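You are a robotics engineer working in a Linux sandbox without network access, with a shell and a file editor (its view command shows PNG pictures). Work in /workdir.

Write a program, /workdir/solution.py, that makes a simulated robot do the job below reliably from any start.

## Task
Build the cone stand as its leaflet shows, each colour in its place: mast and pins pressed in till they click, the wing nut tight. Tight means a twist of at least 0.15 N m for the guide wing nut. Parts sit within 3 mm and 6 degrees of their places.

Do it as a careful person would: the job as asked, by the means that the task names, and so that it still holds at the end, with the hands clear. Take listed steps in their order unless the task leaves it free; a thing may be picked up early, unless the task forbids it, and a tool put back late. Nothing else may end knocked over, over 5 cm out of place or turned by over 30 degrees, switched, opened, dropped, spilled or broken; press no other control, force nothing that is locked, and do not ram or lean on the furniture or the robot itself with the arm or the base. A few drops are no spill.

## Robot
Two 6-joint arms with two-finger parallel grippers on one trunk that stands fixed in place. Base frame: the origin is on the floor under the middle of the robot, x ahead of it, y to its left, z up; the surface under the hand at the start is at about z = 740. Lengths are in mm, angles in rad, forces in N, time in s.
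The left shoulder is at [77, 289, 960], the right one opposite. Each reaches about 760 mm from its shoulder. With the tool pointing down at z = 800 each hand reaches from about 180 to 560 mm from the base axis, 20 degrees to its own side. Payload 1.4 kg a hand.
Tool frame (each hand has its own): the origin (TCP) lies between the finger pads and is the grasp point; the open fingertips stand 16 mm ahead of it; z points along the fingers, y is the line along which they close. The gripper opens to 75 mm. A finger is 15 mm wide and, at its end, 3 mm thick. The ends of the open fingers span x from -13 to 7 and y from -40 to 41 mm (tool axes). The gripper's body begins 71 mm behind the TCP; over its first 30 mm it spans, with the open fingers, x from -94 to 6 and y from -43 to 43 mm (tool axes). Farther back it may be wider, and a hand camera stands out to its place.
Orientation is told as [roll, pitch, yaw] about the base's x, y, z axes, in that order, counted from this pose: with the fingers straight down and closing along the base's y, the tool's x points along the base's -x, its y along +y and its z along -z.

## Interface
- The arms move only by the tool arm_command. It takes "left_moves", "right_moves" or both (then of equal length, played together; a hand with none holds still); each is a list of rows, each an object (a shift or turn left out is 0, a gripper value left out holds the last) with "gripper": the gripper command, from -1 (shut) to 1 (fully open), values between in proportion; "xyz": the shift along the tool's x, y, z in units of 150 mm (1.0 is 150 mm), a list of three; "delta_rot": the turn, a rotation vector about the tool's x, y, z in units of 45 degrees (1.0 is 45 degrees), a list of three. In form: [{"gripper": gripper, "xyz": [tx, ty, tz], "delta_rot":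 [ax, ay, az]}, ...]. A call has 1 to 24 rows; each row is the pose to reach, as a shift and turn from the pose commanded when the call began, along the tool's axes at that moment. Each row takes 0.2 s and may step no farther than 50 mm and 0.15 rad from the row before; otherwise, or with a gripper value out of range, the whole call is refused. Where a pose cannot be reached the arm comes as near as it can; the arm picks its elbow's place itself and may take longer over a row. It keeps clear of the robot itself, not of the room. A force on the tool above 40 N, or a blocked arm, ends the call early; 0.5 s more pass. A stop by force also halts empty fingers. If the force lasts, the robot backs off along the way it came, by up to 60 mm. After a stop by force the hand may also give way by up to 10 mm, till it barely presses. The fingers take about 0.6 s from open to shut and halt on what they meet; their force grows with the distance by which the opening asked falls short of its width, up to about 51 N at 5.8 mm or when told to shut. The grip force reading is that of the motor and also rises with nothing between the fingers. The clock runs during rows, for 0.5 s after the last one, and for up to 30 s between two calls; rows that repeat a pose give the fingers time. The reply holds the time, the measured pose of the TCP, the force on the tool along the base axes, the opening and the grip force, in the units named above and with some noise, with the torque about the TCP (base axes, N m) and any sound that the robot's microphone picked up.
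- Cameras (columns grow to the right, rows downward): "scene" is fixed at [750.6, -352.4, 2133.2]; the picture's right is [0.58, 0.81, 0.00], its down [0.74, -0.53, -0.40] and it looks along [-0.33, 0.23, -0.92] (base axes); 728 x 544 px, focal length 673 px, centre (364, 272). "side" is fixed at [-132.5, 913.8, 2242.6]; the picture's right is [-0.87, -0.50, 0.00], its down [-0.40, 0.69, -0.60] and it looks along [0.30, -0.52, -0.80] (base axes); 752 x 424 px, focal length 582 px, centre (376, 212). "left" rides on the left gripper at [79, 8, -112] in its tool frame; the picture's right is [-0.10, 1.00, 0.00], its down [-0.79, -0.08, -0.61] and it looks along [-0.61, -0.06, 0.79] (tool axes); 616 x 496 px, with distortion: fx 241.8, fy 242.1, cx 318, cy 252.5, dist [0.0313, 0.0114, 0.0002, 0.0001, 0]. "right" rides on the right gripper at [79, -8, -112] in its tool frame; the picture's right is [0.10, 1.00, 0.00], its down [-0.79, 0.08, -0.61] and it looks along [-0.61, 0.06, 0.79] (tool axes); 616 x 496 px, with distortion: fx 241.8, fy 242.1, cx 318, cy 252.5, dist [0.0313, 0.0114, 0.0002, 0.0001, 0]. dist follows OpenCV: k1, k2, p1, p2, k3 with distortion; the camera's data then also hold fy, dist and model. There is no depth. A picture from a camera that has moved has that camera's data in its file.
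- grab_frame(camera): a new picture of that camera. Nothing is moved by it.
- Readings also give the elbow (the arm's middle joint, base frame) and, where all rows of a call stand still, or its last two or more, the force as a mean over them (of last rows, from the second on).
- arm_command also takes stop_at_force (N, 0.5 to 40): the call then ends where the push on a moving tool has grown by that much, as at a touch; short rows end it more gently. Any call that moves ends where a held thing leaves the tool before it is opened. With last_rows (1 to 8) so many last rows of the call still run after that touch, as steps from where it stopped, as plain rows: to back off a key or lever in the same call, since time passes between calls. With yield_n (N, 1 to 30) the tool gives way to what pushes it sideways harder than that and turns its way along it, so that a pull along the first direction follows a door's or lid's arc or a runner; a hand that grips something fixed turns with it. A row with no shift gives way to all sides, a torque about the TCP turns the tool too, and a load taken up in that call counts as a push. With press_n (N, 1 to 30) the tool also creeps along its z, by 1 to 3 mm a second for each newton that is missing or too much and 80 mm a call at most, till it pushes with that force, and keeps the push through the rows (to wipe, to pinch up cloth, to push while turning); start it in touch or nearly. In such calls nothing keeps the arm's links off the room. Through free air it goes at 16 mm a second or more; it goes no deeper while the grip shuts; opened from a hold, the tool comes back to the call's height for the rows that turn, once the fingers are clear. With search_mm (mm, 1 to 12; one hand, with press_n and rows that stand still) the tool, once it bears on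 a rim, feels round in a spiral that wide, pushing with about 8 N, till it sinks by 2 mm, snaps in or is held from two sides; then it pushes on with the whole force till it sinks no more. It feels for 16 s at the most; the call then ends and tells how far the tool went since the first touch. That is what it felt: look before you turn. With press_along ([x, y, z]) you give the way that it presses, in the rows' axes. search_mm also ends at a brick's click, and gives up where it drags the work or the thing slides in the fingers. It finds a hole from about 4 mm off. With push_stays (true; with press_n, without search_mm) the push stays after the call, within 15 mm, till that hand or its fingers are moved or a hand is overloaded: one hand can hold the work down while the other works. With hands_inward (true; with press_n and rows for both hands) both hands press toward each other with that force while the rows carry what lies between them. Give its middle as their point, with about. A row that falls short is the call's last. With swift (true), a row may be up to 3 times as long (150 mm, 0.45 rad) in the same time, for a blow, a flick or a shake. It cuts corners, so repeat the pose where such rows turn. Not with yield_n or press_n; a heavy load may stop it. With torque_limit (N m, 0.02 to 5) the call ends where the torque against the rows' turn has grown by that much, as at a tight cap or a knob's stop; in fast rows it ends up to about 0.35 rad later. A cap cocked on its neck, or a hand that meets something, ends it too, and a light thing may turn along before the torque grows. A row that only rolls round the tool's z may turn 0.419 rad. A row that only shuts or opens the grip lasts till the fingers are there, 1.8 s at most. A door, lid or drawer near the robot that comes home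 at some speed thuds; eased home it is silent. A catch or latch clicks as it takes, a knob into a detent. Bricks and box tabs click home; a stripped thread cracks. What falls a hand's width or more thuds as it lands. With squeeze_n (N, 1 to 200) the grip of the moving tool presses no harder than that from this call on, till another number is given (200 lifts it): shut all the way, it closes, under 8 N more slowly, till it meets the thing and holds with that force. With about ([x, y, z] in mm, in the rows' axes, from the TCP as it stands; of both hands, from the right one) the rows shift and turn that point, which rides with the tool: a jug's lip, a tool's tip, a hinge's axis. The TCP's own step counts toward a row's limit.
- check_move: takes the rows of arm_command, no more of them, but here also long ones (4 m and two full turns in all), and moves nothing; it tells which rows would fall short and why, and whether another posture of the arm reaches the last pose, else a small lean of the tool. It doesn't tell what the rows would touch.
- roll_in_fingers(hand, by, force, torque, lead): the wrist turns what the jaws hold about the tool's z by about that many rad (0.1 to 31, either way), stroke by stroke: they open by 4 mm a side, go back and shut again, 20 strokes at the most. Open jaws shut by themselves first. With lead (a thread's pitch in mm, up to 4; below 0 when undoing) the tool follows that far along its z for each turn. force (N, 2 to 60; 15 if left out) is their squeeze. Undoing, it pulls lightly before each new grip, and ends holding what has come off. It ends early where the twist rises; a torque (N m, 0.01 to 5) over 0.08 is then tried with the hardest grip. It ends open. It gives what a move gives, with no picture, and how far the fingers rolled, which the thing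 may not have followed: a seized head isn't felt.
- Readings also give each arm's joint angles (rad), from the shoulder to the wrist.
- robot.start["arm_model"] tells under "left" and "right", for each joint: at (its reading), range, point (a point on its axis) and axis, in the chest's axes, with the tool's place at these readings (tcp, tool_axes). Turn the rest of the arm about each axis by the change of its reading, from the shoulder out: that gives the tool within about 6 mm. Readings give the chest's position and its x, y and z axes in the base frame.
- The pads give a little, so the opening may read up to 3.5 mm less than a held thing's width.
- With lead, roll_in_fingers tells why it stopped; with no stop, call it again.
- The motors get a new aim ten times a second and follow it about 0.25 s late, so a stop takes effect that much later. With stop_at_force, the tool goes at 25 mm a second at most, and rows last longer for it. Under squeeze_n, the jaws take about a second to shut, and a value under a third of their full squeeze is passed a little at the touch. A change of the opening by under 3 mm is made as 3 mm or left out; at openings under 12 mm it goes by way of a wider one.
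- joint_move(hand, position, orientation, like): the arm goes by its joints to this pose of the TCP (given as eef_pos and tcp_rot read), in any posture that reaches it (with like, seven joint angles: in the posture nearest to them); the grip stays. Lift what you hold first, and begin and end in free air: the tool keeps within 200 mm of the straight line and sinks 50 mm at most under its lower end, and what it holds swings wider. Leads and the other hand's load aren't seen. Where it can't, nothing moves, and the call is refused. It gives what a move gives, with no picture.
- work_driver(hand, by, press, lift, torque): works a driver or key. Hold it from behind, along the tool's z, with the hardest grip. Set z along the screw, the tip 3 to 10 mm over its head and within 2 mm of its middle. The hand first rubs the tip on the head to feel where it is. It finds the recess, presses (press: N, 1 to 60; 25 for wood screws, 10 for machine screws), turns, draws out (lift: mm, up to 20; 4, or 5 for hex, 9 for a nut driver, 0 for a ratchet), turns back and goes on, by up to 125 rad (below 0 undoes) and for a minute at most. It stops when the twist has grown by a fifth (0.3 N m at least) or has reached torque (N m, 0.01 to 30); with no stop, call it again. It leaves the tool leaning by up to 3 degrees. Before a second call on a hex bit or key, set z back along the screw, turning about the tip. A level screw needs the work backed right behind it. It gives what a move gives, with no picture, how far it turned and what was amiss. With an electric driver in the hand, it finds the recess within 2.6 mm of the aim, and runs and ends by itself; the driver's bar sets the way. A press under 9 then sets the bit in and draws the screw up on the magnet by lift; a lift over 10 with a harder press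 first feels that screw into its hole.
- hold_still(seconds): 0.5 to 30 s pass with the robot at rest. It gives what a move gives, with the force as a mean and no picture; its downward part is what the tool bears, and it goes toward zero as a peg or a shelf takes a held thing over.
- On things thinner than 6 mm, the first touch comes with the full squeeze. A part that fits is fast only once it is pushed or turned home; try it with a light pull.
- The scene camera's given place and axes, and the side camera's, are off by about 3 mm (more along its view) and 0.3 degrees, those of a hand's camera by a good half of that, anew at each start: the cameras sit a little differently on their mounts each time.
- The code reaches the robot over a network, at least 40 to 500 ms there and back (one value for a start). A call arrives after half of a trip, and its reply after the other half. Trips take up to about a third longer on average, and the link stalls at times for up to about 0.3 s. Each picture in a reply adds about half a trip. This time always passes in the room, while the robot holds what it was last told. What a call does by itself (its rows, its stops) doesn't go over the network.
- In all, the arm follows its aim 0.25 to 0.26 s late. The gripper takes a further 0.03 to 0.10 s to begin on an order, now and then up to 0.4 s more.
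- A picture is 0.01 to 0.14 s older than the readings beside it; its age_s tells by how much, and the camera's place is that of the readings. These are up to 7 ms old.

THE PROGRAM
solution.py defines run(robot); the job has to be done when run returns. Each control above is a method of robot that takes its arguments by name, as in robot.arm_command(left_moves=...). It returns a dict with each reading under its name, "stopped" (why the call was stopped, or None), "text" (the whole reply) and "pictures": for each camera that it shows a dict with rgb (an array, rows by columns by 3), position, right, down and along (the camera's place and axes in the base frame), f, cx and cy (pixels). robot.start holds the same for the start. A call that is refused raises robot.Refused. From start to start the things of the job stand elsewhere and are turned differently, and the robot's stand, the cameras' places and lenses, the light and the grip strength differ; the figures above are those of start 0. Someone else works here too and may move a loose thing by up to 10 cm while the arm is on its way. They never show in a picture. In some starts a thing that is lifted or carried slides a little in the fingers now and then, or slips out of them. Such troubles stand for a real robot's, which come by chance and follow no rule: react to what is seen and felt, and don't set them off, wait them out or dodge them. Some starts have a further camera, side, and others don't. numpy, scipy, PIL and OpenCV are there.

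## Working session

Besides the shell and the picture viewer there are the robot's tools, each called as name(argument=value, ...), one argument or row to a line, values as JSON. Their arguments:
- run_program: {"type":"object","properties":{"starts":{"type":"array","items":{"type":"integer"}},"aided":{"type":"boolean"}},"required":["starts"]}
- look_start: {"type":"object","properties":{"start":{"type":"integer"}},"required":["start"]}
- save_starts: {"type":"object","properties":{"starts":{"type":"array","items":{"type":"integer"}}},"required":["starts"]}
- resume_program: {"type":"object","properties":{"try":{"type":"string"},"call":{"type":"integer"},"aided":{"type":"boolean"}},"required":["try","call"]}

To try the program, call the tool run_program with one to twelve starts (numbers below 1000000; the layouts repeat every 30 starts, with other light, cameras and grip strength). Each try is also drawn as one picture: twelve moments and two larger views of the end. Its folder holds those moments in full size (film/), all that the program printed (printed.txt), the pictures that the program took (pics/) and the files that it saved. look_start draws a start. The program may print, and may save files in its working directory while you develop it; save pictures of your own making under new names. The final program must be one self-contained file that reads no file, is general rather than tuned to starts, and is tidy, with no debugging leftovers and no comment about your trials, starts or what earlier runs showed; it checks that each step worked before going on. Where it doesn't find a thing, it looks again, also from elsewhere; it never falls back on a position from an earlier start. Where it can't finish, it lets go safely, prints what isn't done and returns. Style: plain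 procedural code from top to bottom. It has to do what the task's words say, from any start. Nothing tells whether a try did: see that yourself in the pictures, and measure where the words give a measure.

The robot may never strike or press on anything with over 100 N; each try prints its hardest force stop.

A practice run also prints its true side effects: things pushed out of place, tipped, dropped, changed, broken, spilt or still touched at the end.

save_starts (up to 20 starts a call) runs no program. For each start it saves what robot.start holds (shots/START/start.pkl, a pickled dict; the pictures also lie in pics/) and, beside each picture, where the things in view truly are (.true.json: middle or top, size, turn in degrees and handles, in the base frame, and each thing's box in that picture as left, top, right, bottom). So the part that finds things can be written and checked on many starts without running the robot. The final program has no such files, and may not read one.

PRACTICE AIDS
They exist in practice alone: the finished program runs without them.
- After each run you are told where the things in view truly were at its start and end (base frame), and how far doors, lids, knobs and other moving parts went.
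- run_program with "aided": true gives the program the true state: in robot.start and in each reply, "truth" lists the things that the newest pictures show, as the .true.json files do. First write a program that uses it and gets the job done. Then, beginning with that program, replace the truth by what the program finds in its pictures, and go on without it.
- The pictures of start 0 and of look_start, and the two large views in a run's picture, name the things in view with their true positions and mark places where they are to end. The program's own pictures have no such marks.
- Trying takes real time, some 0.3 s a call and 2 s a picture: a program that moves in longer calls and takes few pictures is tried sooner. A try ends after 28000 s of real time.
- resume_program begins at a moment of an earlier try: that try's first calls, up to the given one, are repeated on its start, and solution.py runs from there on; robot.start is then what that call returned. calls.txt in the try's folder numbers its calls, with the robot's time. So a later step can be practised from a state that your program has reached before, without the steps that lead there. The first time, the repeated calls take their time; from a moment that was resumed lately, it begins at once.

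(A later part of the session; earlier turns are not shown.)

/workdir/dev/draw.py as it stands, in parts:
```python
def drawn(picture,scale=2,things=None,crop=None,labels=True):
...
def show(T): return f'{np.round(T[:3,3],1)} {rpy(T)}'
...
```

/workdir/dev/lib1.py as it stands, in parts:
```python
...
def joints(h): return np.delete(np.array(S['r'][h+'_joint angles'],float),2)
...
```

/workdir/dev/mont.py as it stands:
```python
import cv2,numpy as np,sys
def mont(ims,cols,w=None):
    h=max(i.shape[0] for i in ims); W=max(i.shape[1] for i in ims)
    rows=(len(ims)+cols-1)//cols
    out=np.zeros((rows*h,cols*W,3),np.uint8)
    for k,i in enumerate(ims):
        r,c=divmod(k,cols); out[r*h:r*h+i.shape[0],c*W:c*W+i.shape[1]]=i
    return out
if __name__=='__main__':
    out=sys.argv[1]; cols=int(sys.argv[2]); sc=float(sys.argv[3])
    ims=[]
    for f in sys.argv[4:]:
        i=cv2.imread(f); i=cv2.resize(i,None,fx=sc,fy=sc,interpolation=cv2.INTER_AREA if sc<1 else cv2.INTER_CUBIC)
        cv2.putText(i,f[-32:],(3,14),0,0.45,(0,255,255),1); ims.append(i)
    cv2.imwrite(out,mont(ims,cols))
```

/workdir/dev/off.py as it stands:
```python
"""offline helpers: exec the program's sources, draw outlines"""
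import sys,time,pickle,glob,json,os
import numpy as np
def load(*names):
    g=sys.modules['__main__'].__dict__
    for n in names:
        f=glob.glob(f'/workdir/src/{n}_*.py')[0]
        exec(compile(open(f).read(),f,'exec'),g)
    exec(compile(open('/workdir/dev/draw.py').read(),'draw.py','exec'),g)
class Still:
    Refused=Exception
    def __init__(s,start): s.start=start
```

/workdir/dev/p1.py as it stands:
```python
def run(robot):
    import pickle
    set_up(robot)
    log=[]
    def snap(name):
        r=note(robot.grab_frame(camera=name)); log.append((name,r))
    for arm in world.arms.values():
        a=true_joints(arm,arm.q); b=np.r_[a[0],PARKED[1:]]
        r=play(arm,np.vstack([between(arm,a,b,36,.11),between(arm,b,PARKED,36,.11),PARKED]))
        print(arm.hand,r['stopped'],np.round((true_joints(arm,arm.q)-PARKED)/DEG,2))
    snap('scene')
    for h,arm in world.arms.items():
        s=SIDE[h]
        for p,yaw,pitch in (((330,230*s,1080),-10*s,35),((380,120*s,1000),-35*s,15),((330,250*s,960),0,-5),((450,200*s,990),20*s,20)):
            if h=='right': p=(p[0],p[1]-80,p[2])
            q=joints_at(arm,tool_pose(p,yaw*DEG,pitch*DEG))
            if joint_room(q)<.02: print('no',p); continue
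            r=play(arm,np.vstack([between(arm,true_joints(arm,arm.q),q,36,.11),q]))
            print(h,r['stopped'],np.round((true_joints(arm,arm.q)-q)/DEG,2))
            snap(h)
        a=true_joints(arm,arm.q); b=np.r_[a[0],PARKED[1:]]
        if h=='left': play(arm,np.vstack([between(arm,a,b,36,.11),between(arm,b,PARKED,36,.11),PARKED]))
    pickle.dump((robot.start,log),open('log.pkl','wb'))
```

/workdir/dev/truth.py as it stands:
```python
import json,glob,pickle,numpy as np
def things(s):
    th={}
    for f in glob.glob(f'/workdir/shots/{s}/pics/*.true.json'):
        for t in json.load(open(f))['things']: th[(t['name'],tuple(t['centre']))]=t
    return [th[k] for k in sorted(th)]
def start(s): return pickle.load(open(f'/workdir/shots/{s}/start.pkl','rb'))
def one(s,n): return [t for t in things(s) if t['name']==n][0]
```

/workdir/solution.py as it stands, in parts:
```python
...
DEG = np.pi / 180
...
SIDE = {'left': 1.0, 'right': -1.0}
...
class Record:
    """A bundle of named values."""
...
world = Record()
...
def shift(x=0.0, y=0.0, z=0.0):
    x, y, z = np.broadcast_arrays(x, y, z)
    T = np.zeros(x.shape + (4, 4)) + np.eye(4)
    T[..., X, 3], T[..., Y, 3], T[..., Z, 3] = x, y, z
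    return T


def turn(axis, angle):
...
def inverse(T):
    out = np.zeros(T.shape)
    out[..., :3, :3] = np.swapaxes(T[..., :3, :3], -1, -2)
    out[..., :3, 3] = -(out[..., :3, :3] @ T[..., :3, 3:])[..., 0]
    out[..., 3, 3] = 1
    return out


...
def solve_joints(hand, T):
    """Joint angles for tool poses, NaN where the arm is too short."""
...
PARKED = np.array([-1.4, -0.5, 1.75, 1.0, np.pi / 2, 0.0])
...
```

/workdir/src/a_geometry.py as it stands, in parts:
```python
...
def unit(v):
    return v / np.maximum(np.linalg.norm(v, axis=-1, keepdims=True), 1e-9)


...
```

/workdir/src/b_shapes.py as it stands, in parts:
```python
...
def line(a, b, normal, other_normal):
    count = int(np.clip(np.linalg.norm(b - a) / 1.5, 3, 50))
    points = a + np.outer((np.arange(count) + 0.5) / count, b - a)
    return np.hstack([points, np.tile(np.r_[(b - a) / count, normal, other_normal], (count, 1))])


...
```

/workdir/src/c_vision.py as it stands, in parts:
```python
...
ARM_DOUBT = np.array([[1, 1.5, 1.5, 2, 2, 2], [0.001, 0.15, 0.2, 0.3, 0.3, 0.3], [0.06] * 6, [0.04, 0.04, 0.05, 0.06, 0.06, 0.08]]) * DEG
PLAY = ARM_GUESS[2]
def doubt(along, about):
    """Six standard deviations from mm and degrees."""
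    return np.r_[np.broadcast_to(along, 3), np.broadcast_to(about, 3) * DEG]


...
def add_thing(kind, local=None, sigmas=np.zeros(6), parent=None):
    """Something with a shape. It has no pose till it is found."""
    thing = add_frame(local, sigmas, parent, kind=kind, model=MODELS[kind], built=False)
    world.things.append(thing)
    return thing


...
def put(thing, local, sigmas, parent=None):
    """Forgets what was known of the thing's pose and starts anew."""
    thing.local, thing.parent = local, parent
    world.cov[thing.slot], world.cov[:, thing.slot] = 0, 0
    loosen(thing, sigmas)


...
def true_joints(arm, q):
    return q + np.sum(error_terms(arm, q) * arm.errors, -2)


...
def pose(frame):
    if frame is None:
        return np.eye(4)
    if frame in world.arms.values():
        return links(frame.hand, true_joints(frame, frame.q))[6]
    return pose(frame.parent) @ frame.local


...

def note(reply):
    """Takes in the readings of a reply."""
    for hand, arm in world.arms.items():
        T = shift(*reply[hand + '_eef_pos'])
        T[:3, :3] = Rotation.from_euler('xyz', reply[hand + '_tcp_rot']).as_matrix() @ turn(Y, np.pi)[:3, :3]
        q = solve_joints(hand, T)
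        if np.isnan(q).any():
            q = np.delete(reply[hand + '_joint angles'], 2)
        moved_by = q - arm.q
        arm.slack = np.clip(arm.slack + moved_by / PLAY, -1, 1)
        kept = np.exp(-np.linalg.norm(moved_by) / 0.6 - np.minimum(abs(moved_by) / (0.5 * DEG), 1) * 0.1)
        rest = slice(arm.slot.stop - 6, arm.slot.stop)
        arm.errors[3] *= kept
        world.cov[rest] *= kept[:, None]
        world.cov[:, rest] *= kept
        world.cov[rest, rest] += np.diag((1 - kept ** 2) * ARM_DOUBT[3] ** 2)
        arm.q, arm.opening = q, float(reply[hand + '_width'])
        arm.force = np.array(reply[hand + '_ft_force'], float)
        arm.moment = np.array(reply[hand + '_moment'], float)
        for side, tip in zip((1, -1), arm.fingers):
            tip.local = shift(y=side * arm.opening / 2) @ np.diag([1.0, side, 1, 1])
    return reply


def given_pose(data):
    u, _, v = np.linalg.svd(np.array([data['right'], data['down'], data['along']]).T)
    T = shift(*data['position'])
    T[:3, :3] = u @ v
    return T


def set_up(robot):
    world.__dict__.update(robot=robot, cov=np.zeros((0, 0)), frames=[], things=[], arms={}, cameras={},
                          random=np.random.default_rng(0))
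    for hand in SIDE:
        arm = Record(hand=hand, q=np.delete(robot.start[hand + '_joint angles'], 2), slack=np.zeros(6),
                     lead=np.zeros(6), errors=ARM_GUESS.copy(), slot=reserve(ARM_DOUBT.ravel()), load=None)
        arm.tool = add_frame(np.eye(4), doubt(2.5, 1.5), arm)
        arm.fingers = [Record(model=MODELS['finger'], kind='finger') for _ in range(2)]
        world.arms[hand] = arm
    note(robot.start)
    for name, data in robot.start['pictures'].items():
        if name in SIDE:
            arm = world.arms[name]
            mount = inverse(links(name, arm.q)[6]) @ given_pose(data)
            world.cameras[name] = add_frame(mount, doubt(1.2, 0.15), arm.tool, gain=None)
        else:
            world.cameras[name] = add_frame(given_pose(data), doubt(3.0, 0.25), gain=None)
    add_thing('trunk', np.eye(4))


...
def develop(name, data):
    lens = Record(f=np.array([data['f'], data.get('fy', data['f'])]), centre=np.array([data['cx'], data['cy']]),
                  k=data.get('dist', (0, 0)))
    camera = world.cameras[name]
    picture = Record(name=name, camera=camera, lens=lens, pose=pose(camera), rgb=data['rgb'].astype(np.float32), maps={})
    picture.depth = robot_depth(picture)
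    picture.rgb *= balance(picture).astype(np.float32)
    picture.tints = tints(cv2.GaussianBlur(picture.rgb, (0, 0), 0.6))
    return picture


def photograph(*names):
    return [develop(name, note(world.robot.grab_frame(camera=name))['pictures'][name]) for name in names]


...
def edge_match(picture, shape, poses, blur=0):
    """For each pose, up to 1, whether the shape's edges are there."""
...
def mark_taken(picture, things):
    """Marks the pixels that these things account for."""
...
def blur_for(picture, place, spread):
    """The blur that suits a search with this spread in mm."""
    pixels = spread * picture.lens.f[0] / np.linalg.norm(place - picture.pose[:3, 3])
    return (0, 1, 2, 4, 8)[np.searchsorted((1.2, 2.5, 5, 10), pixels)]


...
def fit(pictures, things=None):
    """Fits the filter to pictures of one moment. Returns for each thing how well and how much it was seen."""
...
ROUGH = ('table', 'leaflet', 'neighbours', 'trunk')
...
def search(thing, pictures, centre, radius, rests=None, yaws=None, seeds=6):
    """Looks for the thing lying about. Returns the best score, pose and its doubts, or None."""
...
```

```bash
cd /workdir; python3 - <<'EOF'
p='/workdir/src/c_vision.py'; s=open(p).read()
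old=s[s.index('def note(reply):'):s.index('def given_pose(')]
new='''def note_joints(arm, q):
    """Takes in a reading of the joints. What is known of the arm's lesser errors fades as it moves."""
    moved_by = q - arm.q
    arm.slack = np.clip(arm.slack + moved_by / PLAY, -1, 1)
    kept = np.exp(-np.linalg.norm(moved_by) / 0.6 - np.minimum(abs(moved_by) / (0.5 * DEG), 1) * 0.1)
    rest = slice(arm.slot.stop - 6, arm.slot.stop)
    arm.errors[3] *= kept
    world.cov[rest] *= kept[:, None]
    world.cov[:, rest] *= kept
    world.cov[rest, rest] += np.diag((1 - kept ** 2) * ARM_DOUBT[3] ** 2)
    arm.q, arm.lead = q, arm.lead - moved_by


def note(reply):
    """Takes in the readings of a reply."""
    for hand, arm in world.arms.items():
        T = shift(*reply[hand + '_eef_pos'])
        T[:3, :3] = Rotation.from_euler('xyz', reply[hand + '_tcp_rot']).as_matrix() @ turn(Y, np.pi)[:3, :3]
        q = solve_joints(hand, T)
        note_joints(arm, np.delete(reply[hand + '_joint angles'], 2) if np.isnan(q).any() else q)
        arm.opening = float(reply[hand + '_width'])
        arm.force = np.array(reply[hand + '_ft_force'], float)
        arm.moment = np.array(reply[hand + '_moment'], float)
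        for side, tip in zip((1, -1), arm.fingers):
            tip.local = shift(y=side * arm.opening / 2) @ np.diag([1.0, side, 1, 1])
    return reply


'''
s=s.replace(old,new)
s=s.replace("doubt(1.2, 0.15), arm.tool, gain=None)","doubt(1.2, 0.15), arm.tool, gain=None, mount=mount)")
s=s.replace("""    camera = world.cameras[name]
    picture = Record(""","""    camera = world.cameras[name]
    if name in SIDE:
        q = solve_joints(name, given_pose(data) @ inverse(camera.mount))
        if abs(q - world.arms[name].q).max() > 0.05 * DEG:
            note_joints(world.arms[name], q)
    picture = Record(""")
s=s.replace("note(world.robot.grab_frame(camera=name))['pictures'][name]","world.robot.grab_frame(camera=name)['pictures'][name]")
open(p,'w').write(s)
p='/workdir/dev/p1.py'; s=open(p).read()
s=s.replace("r=note(robot.grab_frame(camera=name)); log.append((name,r))","log.append((name,robot.grab_frame(camera=name)['pictures'][name],last[0]))")
s=s.replace("    log=[]\n","    log=[];last=[0]\n    n0=globals()['note']\n    def n1(r): last[0]={k:v for k,v in r.items() if k!='pictures'}; return n0(r)\n    globals()['note']=n1\n")
s=s.replace("print(h,r['stopped'],np.round((true_joints(arm,arm.q)-q)/DEG,2))","r['stopped'] and print(r['stopped'])").replace("print(arm.hand,r['stopped'],np.round((true_joints(arm,arm.q)-PARKED)/DEG,2))","r['stopped'] and print(r['stopped'])")
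open(p,'w').write(s)
EOF
cat src/[a-d]_*.py dev/p1.py > solution.py; python3 -c "import solution"
```

```text
(no output)
```

run_program(
  starts=[24],
)

```text
start 24: the program ran to its end; ended at 45 s after 22 calls; force stops 0; side effects: none; picture: runs/011_start24/film.png
truly, at the start (base frame, mm): stand base middle [494.0, -105.0, 762.0], turned -92.0 degrees; cone dish middle [303.0, 87.0, 748.0], turned -112.0 degrees; felt pad middle [365.0, -313.0, 760.0], turned 180.0 degrees; cone holder middle [480.0, -523.0, 765.0], turned 77.0 degrees; topstitch cone middle [333.0, 261.0, 798.0], turned 172.0 degrees; cone dish middle [438.0, 128.0, 748.0], turned 81.0 degrees; felt pad middle [365.0, -385.0, 760.0], turned 180.0 degrees; cone holder middle [651.0, -479.0, 765.0], turned -66.0 degrees; topstitch cone middle [474.0, 274.0, 798.0], turned 173.0 degrees; cone dish middle [583.0, 220.0, 748.0], turned -12.0 degrees; felt pad middle [365.0, -457.0, 760.0], turned 180.0 degrees; cone holder middle [472.0, -387.0, 773.0], turned 85.0 degrees; topstitch cone middle [249.0, 230.0, 798.0], turned 172.0 degrees; mast collar middle [599.0, -384.0, 747.0], turned -177.0 degrees; thread guide middle [334.0, -105.0, 763.0], turned 89.0 degrees; brass washer middle [285.0, -385.0, 758.0], turned 180.0 degrees
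truly, at the end (base frame, mm): stand base middle [494.0, -105.0, 762.0], turned -92.0 degrees; cone dish middle [303.0, 87.0, 748.0], turned -112.0 degrees; felt pad middle [365.0, -313.0, 760.0], turned 180.0 degrees; cone holder middle [480.0, -523.0, 765.0], turned 77.0 degrees; topstitch cone middle [333.0, 261.0, 798.0], turned 172.0 degrees; cone dish middle [438.0, 128.0, 748.0], turned 81.0 degrees; felt pad middle [365.0, -385.0, 760.0], turned 180.0 degrees; cone holder middle [651.0, -479.0, 765.0], turned -66.0 degrees; topstitch cone middle [474.0, 274.0, 798.0], turned 173.0 degrees; cone dish middle [583.0, 220.0, 748.0], turned -12.0 degrees; felt pad middle [365.0, -457.0, 760.0], turned 180.0 degrees; cone holder middle [472.0, -387.0, 773.0], turned 85.0 degrees; topstitch cone middle [249.0, 230.0, 798.0], turned 172.0 degrees; mast collar middle [599.0, -384.0, 747.0], turned -177.0 degrees; thread guide middle [334.0, -105.0, 763.0], turned 89.0 degrees; cone pin middle [530.0, -317.0, 798.0], turned 180.0 degrees
```

```bash
cd /workdir; sed -i "s/log.append((name,robot.grab_frame(camera=name)\['pictures'\]\[name\],last\[0\]))/g=robot.grab_frame(camera=name); log.append((name,g['pictures'][name],last[0],g.get('truth')))/" dev/p1.py; cat src/[a-d]_*.py dev/p1.py > solution.py; grep -n "grab_frame" dev/p1.py; ls runs/011_start24/pics; python3 dev/mont.py /tmp/m.png 3 0.7 runs/011_start24/pics/*.png
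```

```text
11:        g=robot.grab_frame(camera=name); log.append((name,g['pictures'][name],last[0],g.get('truth')))
000_left.json
000_left.png
000_right.json
000_right.png
000_scene.json
000_scene.png
000_side.json
000_side.png
005_scene.json
005_scene.png
007_left.json
007_left.png
010_left.json
010_left.png
012_left.json
012_left.png
015_left.json
015_left.png
020_right.json
020_right.png
023_right.json
023_right.png
025_right.json
025_right.png
028_right.json
028_right.png
```

View /tmp/m.png

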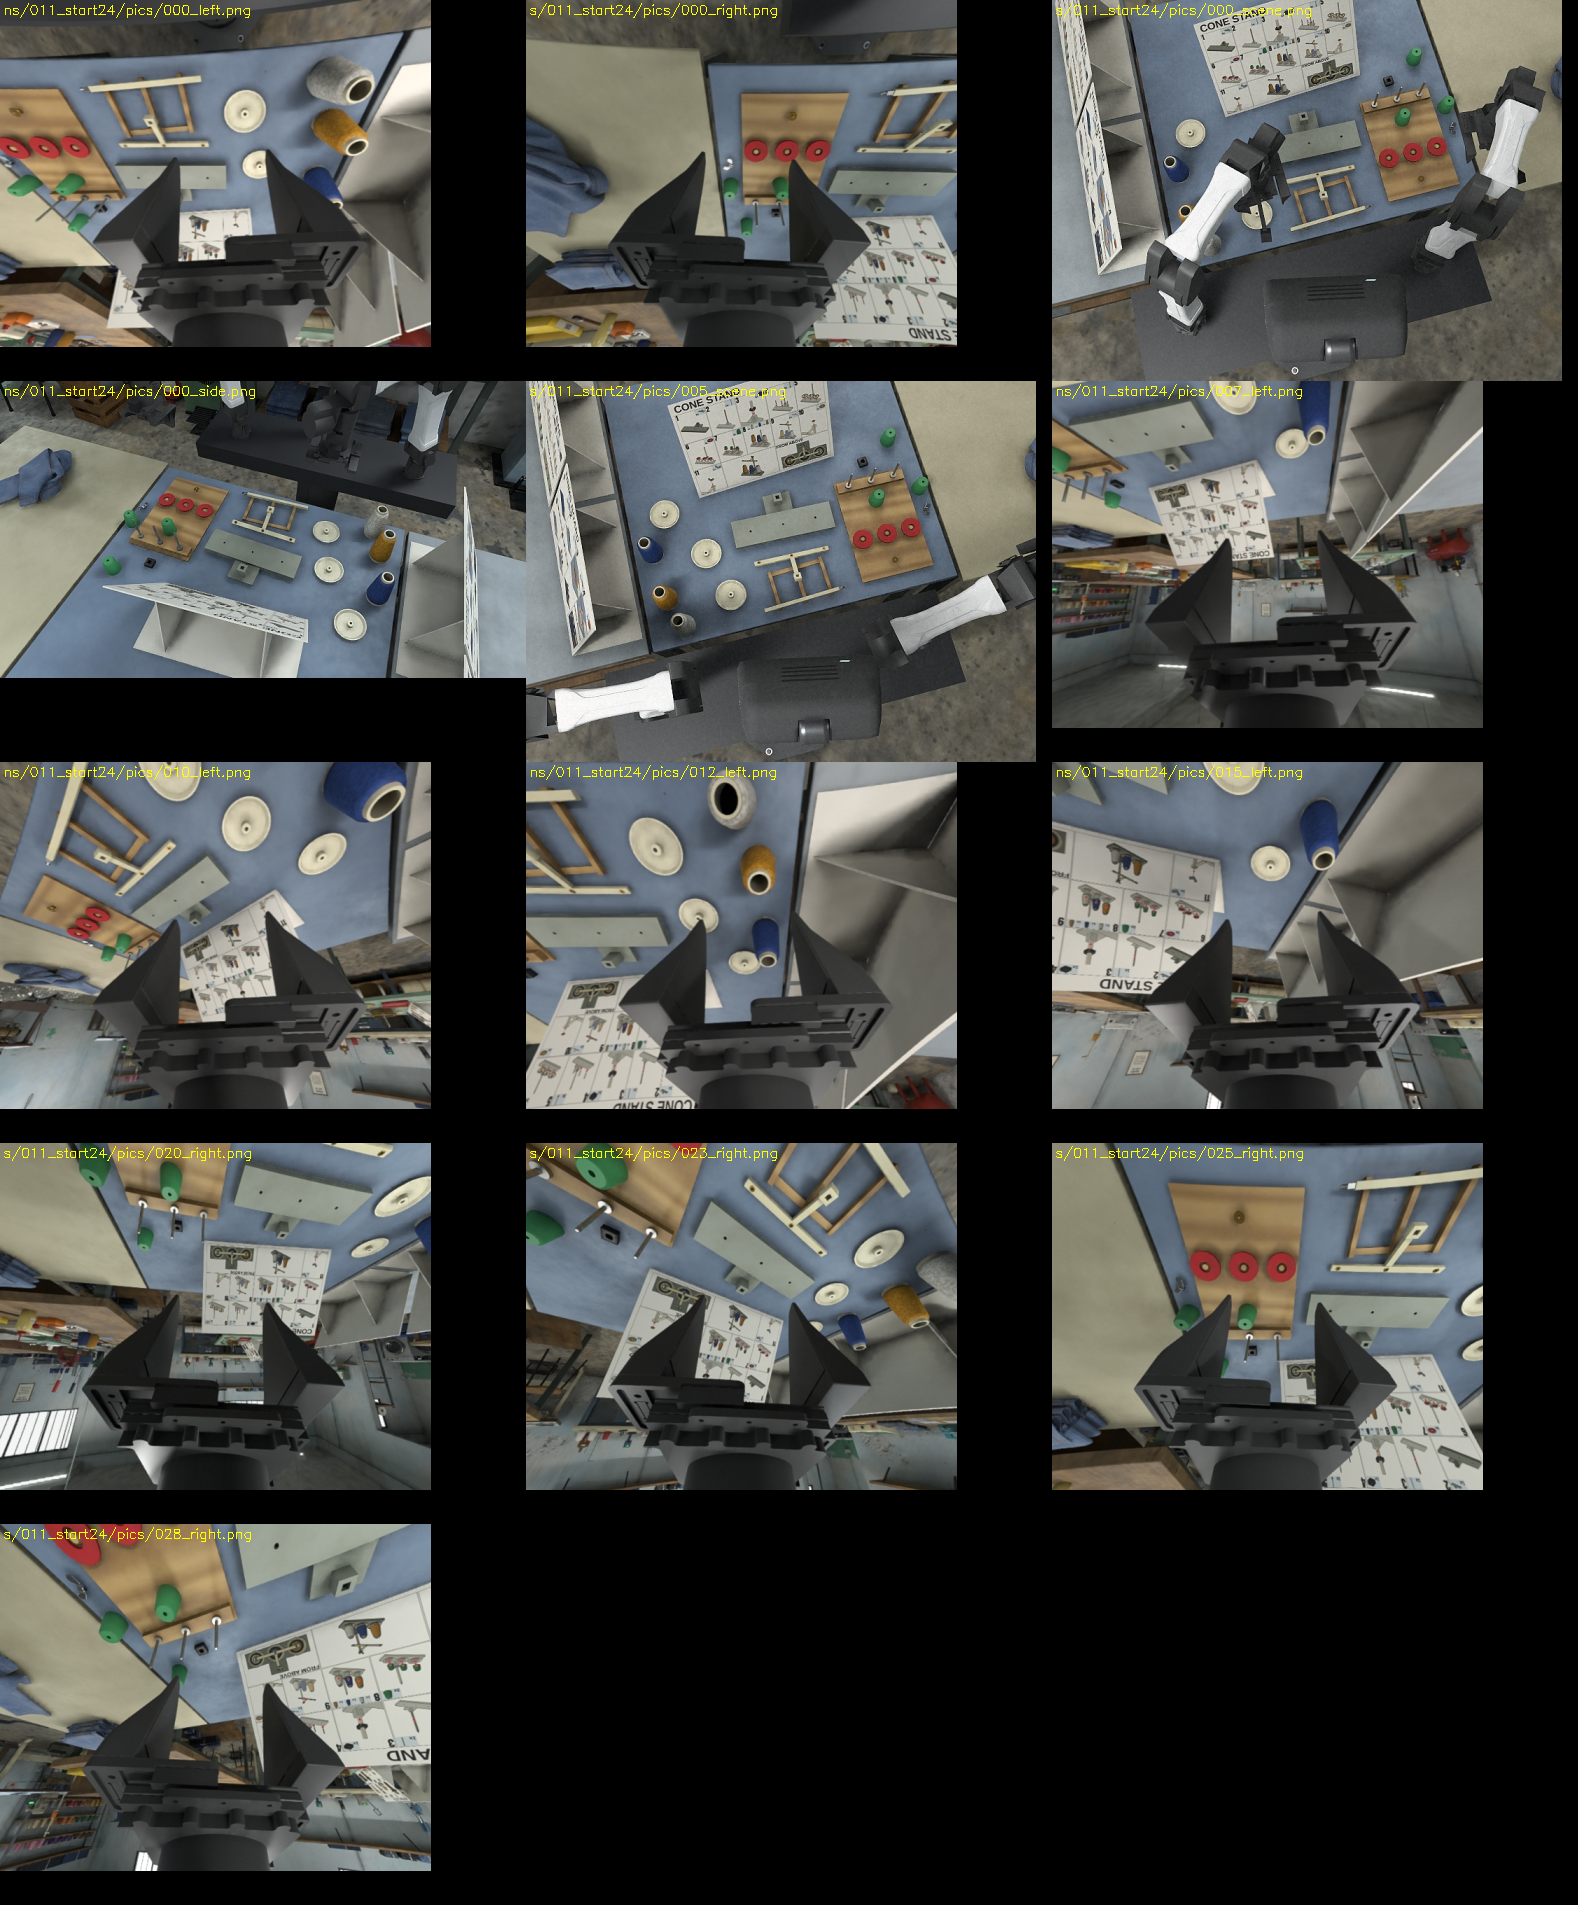

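run_program(
  starts=[11,12,19,29],
  aided=true,
)

```text
start 11: the program ran to its end; ended at 44 s after 23 calls; force stops 0; side effects: none; picture: runs/012_start11/film.png
truly, at the start (base frame, mm): stand base middle [426.0, 81.0, 762.0], turned -90.0 degrees; cone dish middle [235.0, 289.0, 748.0], turned 118.0 degrees; felt pad middle [315.0, -113.0, 760.0], turned 180.0 degrees; cone holder middle [239.0, -241.0, 773.0], turned -17.0 degrees; topstitch cone middle [352.0, 449.0, 798.0], turned -1.0 degrees; cone dish middle [353.0, 349.0, 748.0], turned -177.0 degrees; felt pad middle [315.0, -185.0, 760.0], turned 180.0 degrees; cone holder middle [593.0, -233.0, 765.0], turned 154.0 degrees; topstitch cone middle [497.0, 460.0, 798.0], turned 94.0 degrees; cone dish middle [470.0, 338.0, 748.0], turned -175.0 degrees; felt pad middle [315.0, -257.0, 760.0], turned 180.0 degrees; cone holder middle [561.0, -156.0, 765.0], turned 25.0 degrees; topstitch cone middle [222.0, 461.0, 798.0], turned -59.0 degrees; mast collar middle [211.0, -139.0, 755.0], turned -67.0 degrees; thread guide middle [289.0, 64.0, 758.0], turned -92.0 degrees; brass washer middle [235.0, -185.0, 758.0], turned 180.0 degrees
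truly, at the end (base frame, mm): stand base middle [426.0, 81.0, 762.0], turned -90.0 degrees; cone dish middle [235.0, 289.0, 748.0], turned 118.0 degrees; felt pad middle [315.0, -113.0, 760.0], turned 180.0 degrees; cone holder middle [239.0, -241.0, 773.0], turned -17.0 degrees; topstitch cone middle [352.0, 449.0, 798.0], turned -1.0 degrees; cone dish middle [353.0, 349.0, 748.0], turned -177.0 degrees; felt pad middle [315.0, -185.0, 760.0], turned 180.0 degrees; cone holder middle [593.0, -233.0, 765.0], turned 154.0 degrees; topstitch cone middle [497.0, 460.0, 798.0], turned 94.0 degrees; cone dish middle [470.0, 338.0, 748.0], turned -175.0 degrees; felt pad middle [315.0, -257.0, 760.0], turned 180.0 degrees; cone holder middle [561.0, -156.0, 765.0], turned 25.0 degrees; topstitch cone middle [222.0, 461.0, 798.0], turned -59.0 degrees; mast collar middle [211.0, -139.0, 755.0], turned -67.0 degrees; thread guide middle [289.0, 64.0, 758.0], turned -92.0 degrees; brass washer middle [235.0, -185.0, 758.0], turned 180.0 degrees

start 12: the program ran to its end; ended at 44 s after 22 calls; force stops 0; side effects: none; picture: runs/012_start12/film.png
truly, at the start (base frame, mm): stand base middle [582.0, -109.0, 762.0], turned -96.0 degrees; cone dish middle [355.0, 131.0, 748.0], turned 4.0 degrees; felt pad middle [463.0, -319.0, 760.0], turned 177.0 degrees; cone holder middle [555.0, -386.0, 773.0], turned -66.0 degrees; topstitch cone middle [482.0, 254.0, 798.0], turned -80.0 degrees; cone dish middle [496.0, 116.0, 748.0], turned 172.0 degrees; felt pad middle [459.0, -391.0, 760.0], turned 177.0 degrees; cone holder middle [474.0, -546.0, 765.0], turned 4.0 degrees; topstitch cone middle [691.0, 239.0, 798.0], turned 170.0 degrees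; cone dish middle [611.0, 120.0, 748.0], turned -173.0 degrees; felt pad middle [455.0, -463.0, 760.0], turned 177.0 degrees; cone holder middle [715.0, -412.0, 765.0], turned -16.0 degrees; topstitch cone middle [365.0, 264.0, 798.0], turned 11.0 degrees; mast collar middle [433.0, 34.0, 747.0], turned -109.0 degrees; thread guide middle [426.0, -126.0, 754.0], turned -93.0 degrees; brass washer middle [379.0, -387.0, 758.0], turned 177.0 degrees
truly, at the end (base frame, mm): stand base middle [582.0, -109.0, 762.0], turned -96.0 degrees; cone dish middle [355.0, 131.0, 748.0], turned 4.0 degrees; felt pad middle [463.0, -319.0, 760.0], turned 177.0 degrees; cone holder middle [555.0, -386.0, 773.0], turned -66.0 degrees; topstitch cone middle [482.0, 254.0, 798.0], turned -80.0 degrees; cone dish middle [496.0, 116.0, 748.0], turned 172.0 degrees; felt pad middle [459.0, -391.0, 760.0], turned 177.0 degrees; cone holder middle [474.0, -546.0, 765.0], turned 4.0 degrees; topstitch cone middle [691.0, 239.0, 798.0], turned 170.0 degrees; cone dish middle [611.0, 120.0, 748.0], turned -173.0 degrees; felt pad middle [455.0, -463.0, 760.0], turned 177.0 degrees; cone holder middle [715.0, -412.0, 765.0], turned -16.0 degrees; topstitch cone middle [365.0, 264.0, 798.0], turned 11.0 degrees; mast collar middle [433.0, 34.0, 747.0], turned -109.0 degrees; thread guide middle [426.0, -126.0, 754.0], turned -93.0 degrees; brass washer middle [379.0, -387.0, 758.0], turned 177.0 degrees

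start 19: the program ran to its end; ended at 40 s after 23 calls; force stops 0; side effects: none; picture: runs/012_start19/film.png
truly, at the start (base frame, mm): stand base middle [488.0, -63.0, 762.0], turned -90.0 degrees; cone dish middle [281.0, 149.0, 748.0], turned 51.0 degrees; felt pad middle [365.0, -263.0, 760.0], turned -180.0 degrees; cone holder middle [708.0, -352.0, 765.0], turned -63.0 degrees; topstitch cone middle [383.0, 280.0, 798.0], turned -165.0 degrees; cone dish middle [416.0, 162.0, 748.0], turned -179.0 degrees; felt pad middle [365.0, -335.0, 760.0], turned -180.0 degrees; cone holder middle [463.0, -285.0, 773.0], turned -88.0 degrees; topstitch cone middle [540.0, 288.0, 798.0], turned -124.0 degrees; cone dish middle [521.0, 180.0, 748.0], turned 180.0 degrees; felt pad middle [365.0, -407.0, 760.0], turned -180.0 degrees; cone holder middle [656.0, -278.0, 765.0], turned -66.0 degrees; topstitch cone middle [271.0, 304.0, 798.0], turned 62.0 degrees; mast collar middle [613.0, -406.0, 747.0], turned -171.0 degrees; thread guide middle [338.0, -53.0, 758.0], turned -89.0 degrees; brass washer middle [285.0, -335.0, 758.0], turned 180.0 degrees
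truly, at the end (base frame, mm): stand base middle [488.0, -63.0, 762.0], turned -90.0 degrees; cone dish middle [281.0, 149.0, 748.0], turned 51.0 degrees; felt pad middle [365.0, -263.0, 760.0], turned -180.0 degrees; cone holder middle [708.0, -352.0, 765.0], turned -63.0 degrees; topstitch cone middle [383.0, 280.0, 798.0], turned -165.0 degrees; cone dish middle [416.0, 162.0, 748.0], turned -179.0 degrees; felt pad middle [365.0, -335.0, 760.0], turned -180.0 degrees; cone holder middle [463.0, -285.0, 773.0], turned -88.0 degrees; topstitch cone middle [540.0, 288.0, 798.0], turned -124.0 degrees; cone dish middle [521.0, 180.0, 748.0], turned 180.0 degrees; felt pad middle [365.0, -407.0, 760.0], turned -180.0 degrees; cone holder middle [656.0, -278.0, 765.0], turned -66.0 degrees; topstitch cone middle [271.0, 304.0, 798.0], turned 62.0 degrees; mast collar middle [613.0, -406.0, 747.0], turned -171.0 degrees; thread guide middle [338.0, -53.0, 758.0], turned -89.0 degrees; brass washer middle [285.0, -335.0, 758.0], turned 180.0 degrees

start 29: the program ran to its end; ended at 42 s after 22 calls; force stops 0; side effects: none; picture: runs/012_start29/film.png
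truly, at the start (base frame, mm): stand base middle [534.0, -116.0, 762.0], turned -92.0 degrees; cone dish middle [403.0, 107.0, 748.0], turned -77.0 degrees; felt pad middle [415.0, -313.0, 760.0], turned 180.0 degrees; cone holder middle [687.0, -399.0, 765.0], turned 99.0 degrees; topstitch cone middle [461.0, 221.0, 798.0], turned 180.0 degrees; cone dish middle [758.0, 233.0, 748.0], turned -99.0 degrees; felt pad middle [415.0, -385.0, 760.0], turned 180.0 degrees; cone holder middle [315.0, -325.0, 773.0], turned 126.0 degrees; topstitch cone middle [546.0, 236.0, 798.0], turned -169.0 degrees; cone dish middle [548.0, 108.0, 748.0], turned 15.0 degrees; felt pad middle [415.0, -457.0, 760.0], turned 180.0 degrees; cone holder middle [513.0, -409.0, 773.0], turned -12.0 degrees; topstitch cone middle [332.0, 261.0, 798.0], turned 112.0 degrees; mast collar middle [545.0, -513.0, 747.0], turned -47.0 degrees; thread guide middle [382.0, -77.0, 758.0], turned -82.0 degrees; brass washer middle [335.0, -385.0, 758.0], turned 180.0 degrees
truly, at the end (base frame, mm): stand base middle [534.0, -116.0, 762.0], turned -92.0 degrees; cone dish middle [403.0, 107.0, 748.0], turned -77.0 degrees; felt pad middle [415.0, -313.0, 760.0], turned 180.0 degrees; cone holder middle [687.0, -399.0, 765.0], turned 99.0 degrees; topstitch cone middle [461.0, 221.0, 798.0], turned 180.0 degrees; cone dish middle [758.0, 233.0, 748.0], turned -99.0 degrees; felt pad middle [415.0, -385.0, 760.0], turned 180.0 degrees; cone holder middle [315.0, -325.0, 773.0], turned 126.0 degrees; topstitch cone middle [546.0, 236.0, 798.0], turned -169.0 degrees; cone dish middle [548.0, 108.0, 748.0], turned 15.0 degrees; felt pad middle [415.0, -457.0, 760.0], turned 180.0 degrees; cone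 holder middle [513.0, -409.0, 773.0], turned -12.0 degrees; topstitch cone middle [332.0, 261.0, 798.0], turned 112.0 degrees; mast collar middle [545.0, -513.0, 747.0], turned -47.0 degrees; thread guide middle [382.0, -77.0, 758.0], turned -82.0 degrees; brass washer middle [335.0, -385.0, 758.0], turned 180.0 degrees
```

```bash
cd /workdir/dev; python3 - <<'EOF'
import pickle,glob
seen={}
for f in glob.glob('../runs/01[12]_*/log.pkl'):
    st,log=pickle.load(open(f,'rb'))
    for e in log:
        if len(e)>3 and e[3]:
            for t in (e[3] if isinstance(e[3],list) else e[3].get('things',[])): seen[t['name']]=t
for k,v in seen.items(): print(v)
EOF
cat > /workdir/src/e_survey.py <<'EOF'


# ---------------------------------------------------------------- finding everything

def adopt(thing, found, pictures):
    _, T, sigmas = found
    put(thing, T, sigmas)
    if thing.kind not in ROUGH:
        fit(pictures, [thing])
EOF
cat > s4.py <<'EOF'
from off import *
load('a','b','c','d','e')
import truth
def scene_of(s):
    fs=glob.glob(f'../runs/01[12]_start{s}/log.pkl')
    if fs:
        st,log=pickle.load(open(fs[0],'rb')); set_up(Still(st)); note(log[0][2]); return develop('scene',log[0][1])
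    st=truth.start(s); set_up(Still(st)); return develop('scene',st['pictures']['scene'])
for s in map(int,sys.argv[1:]):
    pic=scene_of(s); P=[pic]
    def go(kind,centre,radius,**k):
        t=add_thing(kind); t0=time.time(); f=search(t,P,np.array(centre,float),radius,**k)
        if f is None: print(kind,'none'); return t
        adopt(t,f,P); print(s,kind,round(f[0],2),show(pose(t)),round(time.time()-t0,1)); return t
    sm=np.arange(-12,13,3)*DEG
    base=go('base',(480,0),(160,220),yaws=sm); b=pose(base)[:3,3]
    go('table',b+(130,17,0),90,yaws=sm[2:-2])
    go('leaflet',b+(130,0,0),(80,150),yaws=np.arange(-21,22,3)*DEG)
    go('board',b+(-60,-280,0),120,yaws=sm)
    go('rack',b+(-160,0,0),90,yaws=sm)
    go('guide',b+(-130,0,0),120)
    go('mast',b+(-200,0,0),120)
    for k in ('gold','blue','white','dish','dish','dish'): go(k,b+(0,300,0),(380,250))
    for k in ('holder','holder','holder','pad','pad','pad','collar','nut'): go(k,b+(0,-200,0),(380,330))
    cv2.imwrite(f'/tmp/o{s}.png',drawn(pic,2))
EOF
OMP_NUM_THREADS=1 python3 s4.py 24
```

```text
{'name': 'stand base', 'centre': [582.0, -109.0, 762.0], 'size': [290.0, 140.0, 45.0], 'yaw': -96.0, 'tilt': 0, 'foot_top_z': [740.0, 785.0]}
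{'name': 'cone dish', 'centre': [611.0, 120.0, 748.0], 'size': [86.0, 86.0, 16.0], 'yaw': -173.0, 'tilt': 0, 'foot_top_z': [740.0, 756.0]}
{'name': 'felt pad', 'centre': [455.0, -463.0, 760.0], 'size': [56.0, 53.0, 6.0], 'yaw': 177.0, 'tilt': 0, 'foot_top_z': [757.0, 763.0]}
{'name': 'cone holder', 'centre': [715.0, -412.0, 765.0], 'size': [44.0, 44.0, 50.0], 'yaw': -16.0, 'tilt': 0, 'foot_top_z': [740.0, 790.0]}
{'name': 'topstitch cone', 'centre': [365.0, 264.0, 798.0], 'size': [62.0, 59.0, 115.0], 'yaw': 11.0, 'tilt': 0, 'foot_top_z': [740.0, 855.0]}
{'name': 'mast collar', 'centre': [433.0, 34.0, 747.0], 'size': [26.0, 26.0, 14.0], 'yaw': -109.0, 'tilt': 0, 'foot_top_z': [740.0, 754.0]}
{'name': 'thread guide', 'centre': [426.0, -126.0, 754.0], 'size': [216.0, 92.0, 12.0], 'yaw': -93.0, 'tilt': 6, 'foot_top_z': [744.0, 765.0]}
{'name': 'brass washer', 'centre': [379.0, -387.0, 758.0], 'size': [18.0, 18.0, 2.0], 'yaw': 177.0, 'tilt': 0, 'foot_top_z': [757.0, 759.0]}
24 base 1.08 [466.  -93.7 740. ] [ 0.  -0.  -1.6] 0.3
24 table 0.66 [616.9 -85.8 740. ] [0.  0.  0.1] 0.2
24 leaflet 0.53 [584.5 -97.6 742. ] [0.  0.  4.1] 0.3
24 board 0.8 [ 397.7 -375.4  740. ] [ 0.  -0.   0.1] 0.3
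24 rack 0.66 [293.4 -99.2 740. ] [-0.   0.   2.8] 0.2
24 guide 0.81 [295.6 -94.4 752. ] [ -0.2   1.1 179.6] 0.9
24 mast 1.03 [235.9  27.2 757. ] [90.  -0.   2.6] 0.9
24 gold 0.86 [334.9 271.9 740. ] [ 0.  -0.   4.2] 0.5
24 blue 0.86 [476.4 285.5 740. ] [ 0.  -0.   0.2] 1.2
24 white 0.77 [249.6 239.6 740. ] [ 0.  -0.  -5.4] 1.1
24 dish 1.19 [304.6  97.8 740. ] [-0.  -0.   2.5] 0.8
24 dish 1.16 [442.6 139.2 757.3] [170.    0.  124.2] 0.8
24 dish 1.17 [588.9 232.2 757.3] [170.    0.  125.1] 0.7
24 holder 1.1 [ 654.7 -468.3  740. ] [0.  0.  1.9] 0.4
24 holder 1.06 [ 474.2 -378.   748. ] [ 0.   0.  -2.6] 0.4
24 holder 1.06 [ 483.2 -513.8  740. ] [ 0.   0.  -1.6] 0.3
24 pad 1.14 [ 369.7 -305.5  748. ] [-0.   0.   0.7] 0.2
24 pad 1.13 [ 370.  -378.3  748. ] [-0.   0.  -1.9] 0.2
24 pad 1.11 [ 370.  -450.6  748. ] [-0.4  0.6  4.3] 0.2
24 collar 0.71 [ 179.2 -195.7  753. ] [90.  -0.  89.7] 0.9
24 nut 0.68 [ 201.1 -135.9  748. ] [ 97.5  -4.3 -95.2] 1.6
```

View /tmp/o24.png

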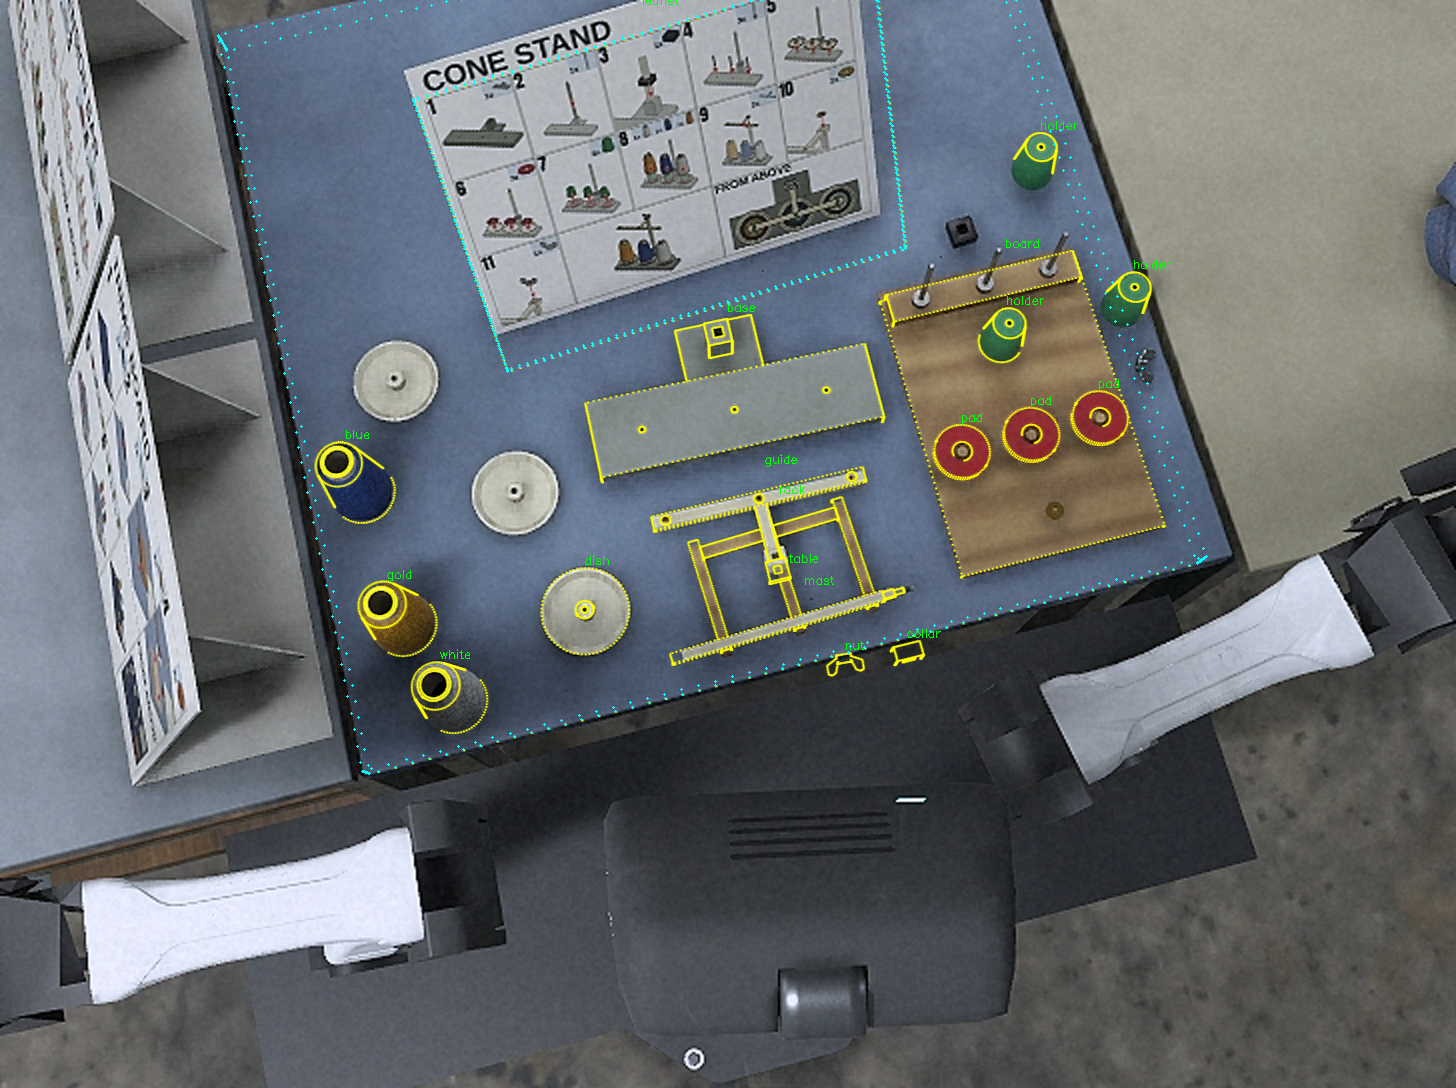

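```bash
cd /workdir/dev; cat > s5.py <<'EOF'
from off import *
load('a','b','c','d','e')
import truth
def cma(f,x0,sd,n=150,rounds=14):
    x=np.array(x0,float); sd=np.array(sd,float); rng=np.random.default_rng(0)
    for r in range(rounds):
        X=x+sd*0.75**r*rng.normal(size=(n,len(x))); X[0]=x
        sc=np.array([f(v,0.75**r) for v in X]); o=np.argsort(-sc); x=X[o[:6]].mean(0)
    return x,f(x,0.01)
def quad(P):
    P=[np.array(p,float) for p in P]
    n=unit(np.cross(P[1]-P[0],P[2]-P[1]))
    e=np.vstack([line(P[i-1],P[i],n,-n) for i in range(4)])
    return Record(edges=e,cones=[])
for s in [0,1,4,6,8,11,12,18,21,24,28]:
    st=truth.start(s); set_up(Still(st)); P=[develop(n,st['pictures'][n]) for n in('scene','side')]
    for p in P: mark_taken(p,())
    b=np.array(truth.one(s,'stand base')['centre'])-(30,0,0); b[2]=740
    def tab(v,sc):
        m=quad([(v[0],v[2],0),(v[1],v[2],0),(v[1],v[3],0),(v[0],v[3],0)])
        T=(shift(*b)@turn(Z,v[4]*DEG))[None]
        return sum(edge_match(p,m,T,blur_for(p,b,20*sc)) for p in P)[0]
    x,sc=cma(tab,(-270,560,-430,445,0),(20,25,20,20,1),n=60,rounds=10)
    def leaf(v,sc):
        m=quad([(0,-v[3],0),(v[4],-v[3],v[5]),(v[4],v[3],v[5]),(0,v[3],0)])
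        T=(shift(*b)@shift(v[0],v[1])@turn(Z,v[2]*DEG))[None]
        return sum(edge_match(p,m,T,blur_for(p,b,20*sc)) for p in P)[0]
    best=max((cma(leaf,(x0,0,y0,208,180,250),(20,20,5,8,15,15),n=60,rounds=10) for x0 in(120,160) for y0 in(-8,8)),key=lambda e:e[1])
    print(s,b[:2],'table',np.round(x),np.round([x[1]-x[0],x[3]-x[2]]),round(sc,2),'leaf',np.round(best[0]),round(best[1],2))
EOF
OMP_NUM_THREADS=1 python3 s5.py
```

```text
0 [401. -78.] table [-250.  581. -480.  415.    0.] [831. 895.] 0.63 leaf [162.   4.  -8. 208. 154. 259.] 0.78
1 [450. -98.] table [-258.  571. -460.  439.    0.] [829. 899.] 0.88 leaf [148. -30.   9. 208. 166. 244.] 0.71
4 [ 549. -135.] table [-246.  583. -468.  420.    0.] [829. 888.] 1.0 leaf [184. -11.  -9. 201. 167. 241.] 0.7
6 [543.  83.] table [-244.  583. -431.  448.    0.] [827. 878.] 0.87 leaf [181.  23.   8. 189. 152. 263.] 0.84
8 [501.  75.] table [-259.  584. -420.  413.   -0.] [843. 834.] 0.64 leaf [147. -38.  -3. 194. 167. 266.] 0.54
11 [396.  81.] table [-271.  581. -433.  456.   -0.] [852. 889.] 0.54 leaf [148.  34.   5. 204. 154. 253.] 1.03
12 [ 552. -109.] table [-248.  556. -449.  441.   -0.] [804. 889.] 0.59 leaf [166.  11.  -7. 209. 161. 261.] 0.84
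18 [400.  58.] table [-249.  588. -458.  428.    0.] [838. 887.] 0.55 leaf [140.  12.  -8. 197. 161. 249.] 0.6
21 [507. 124.] table [-254.  579. -412.  420.    0.] [834. 833.] 0.63 leaf [145.  20.   1. 207. 154. 270.] 0.98
24 [ 464. -105.] table [-262.  559. -450.  455.    0.] [821. 904.] 0.54 leaf [166.  11.   5. 205. 146. 261.] 1.07
28 [504.   1.] table [-254.  573. -457.  433.    0.] [827. 889.] 0.83 leaf [118.  52.  -1. 205. 173. 265.] 0.88
```

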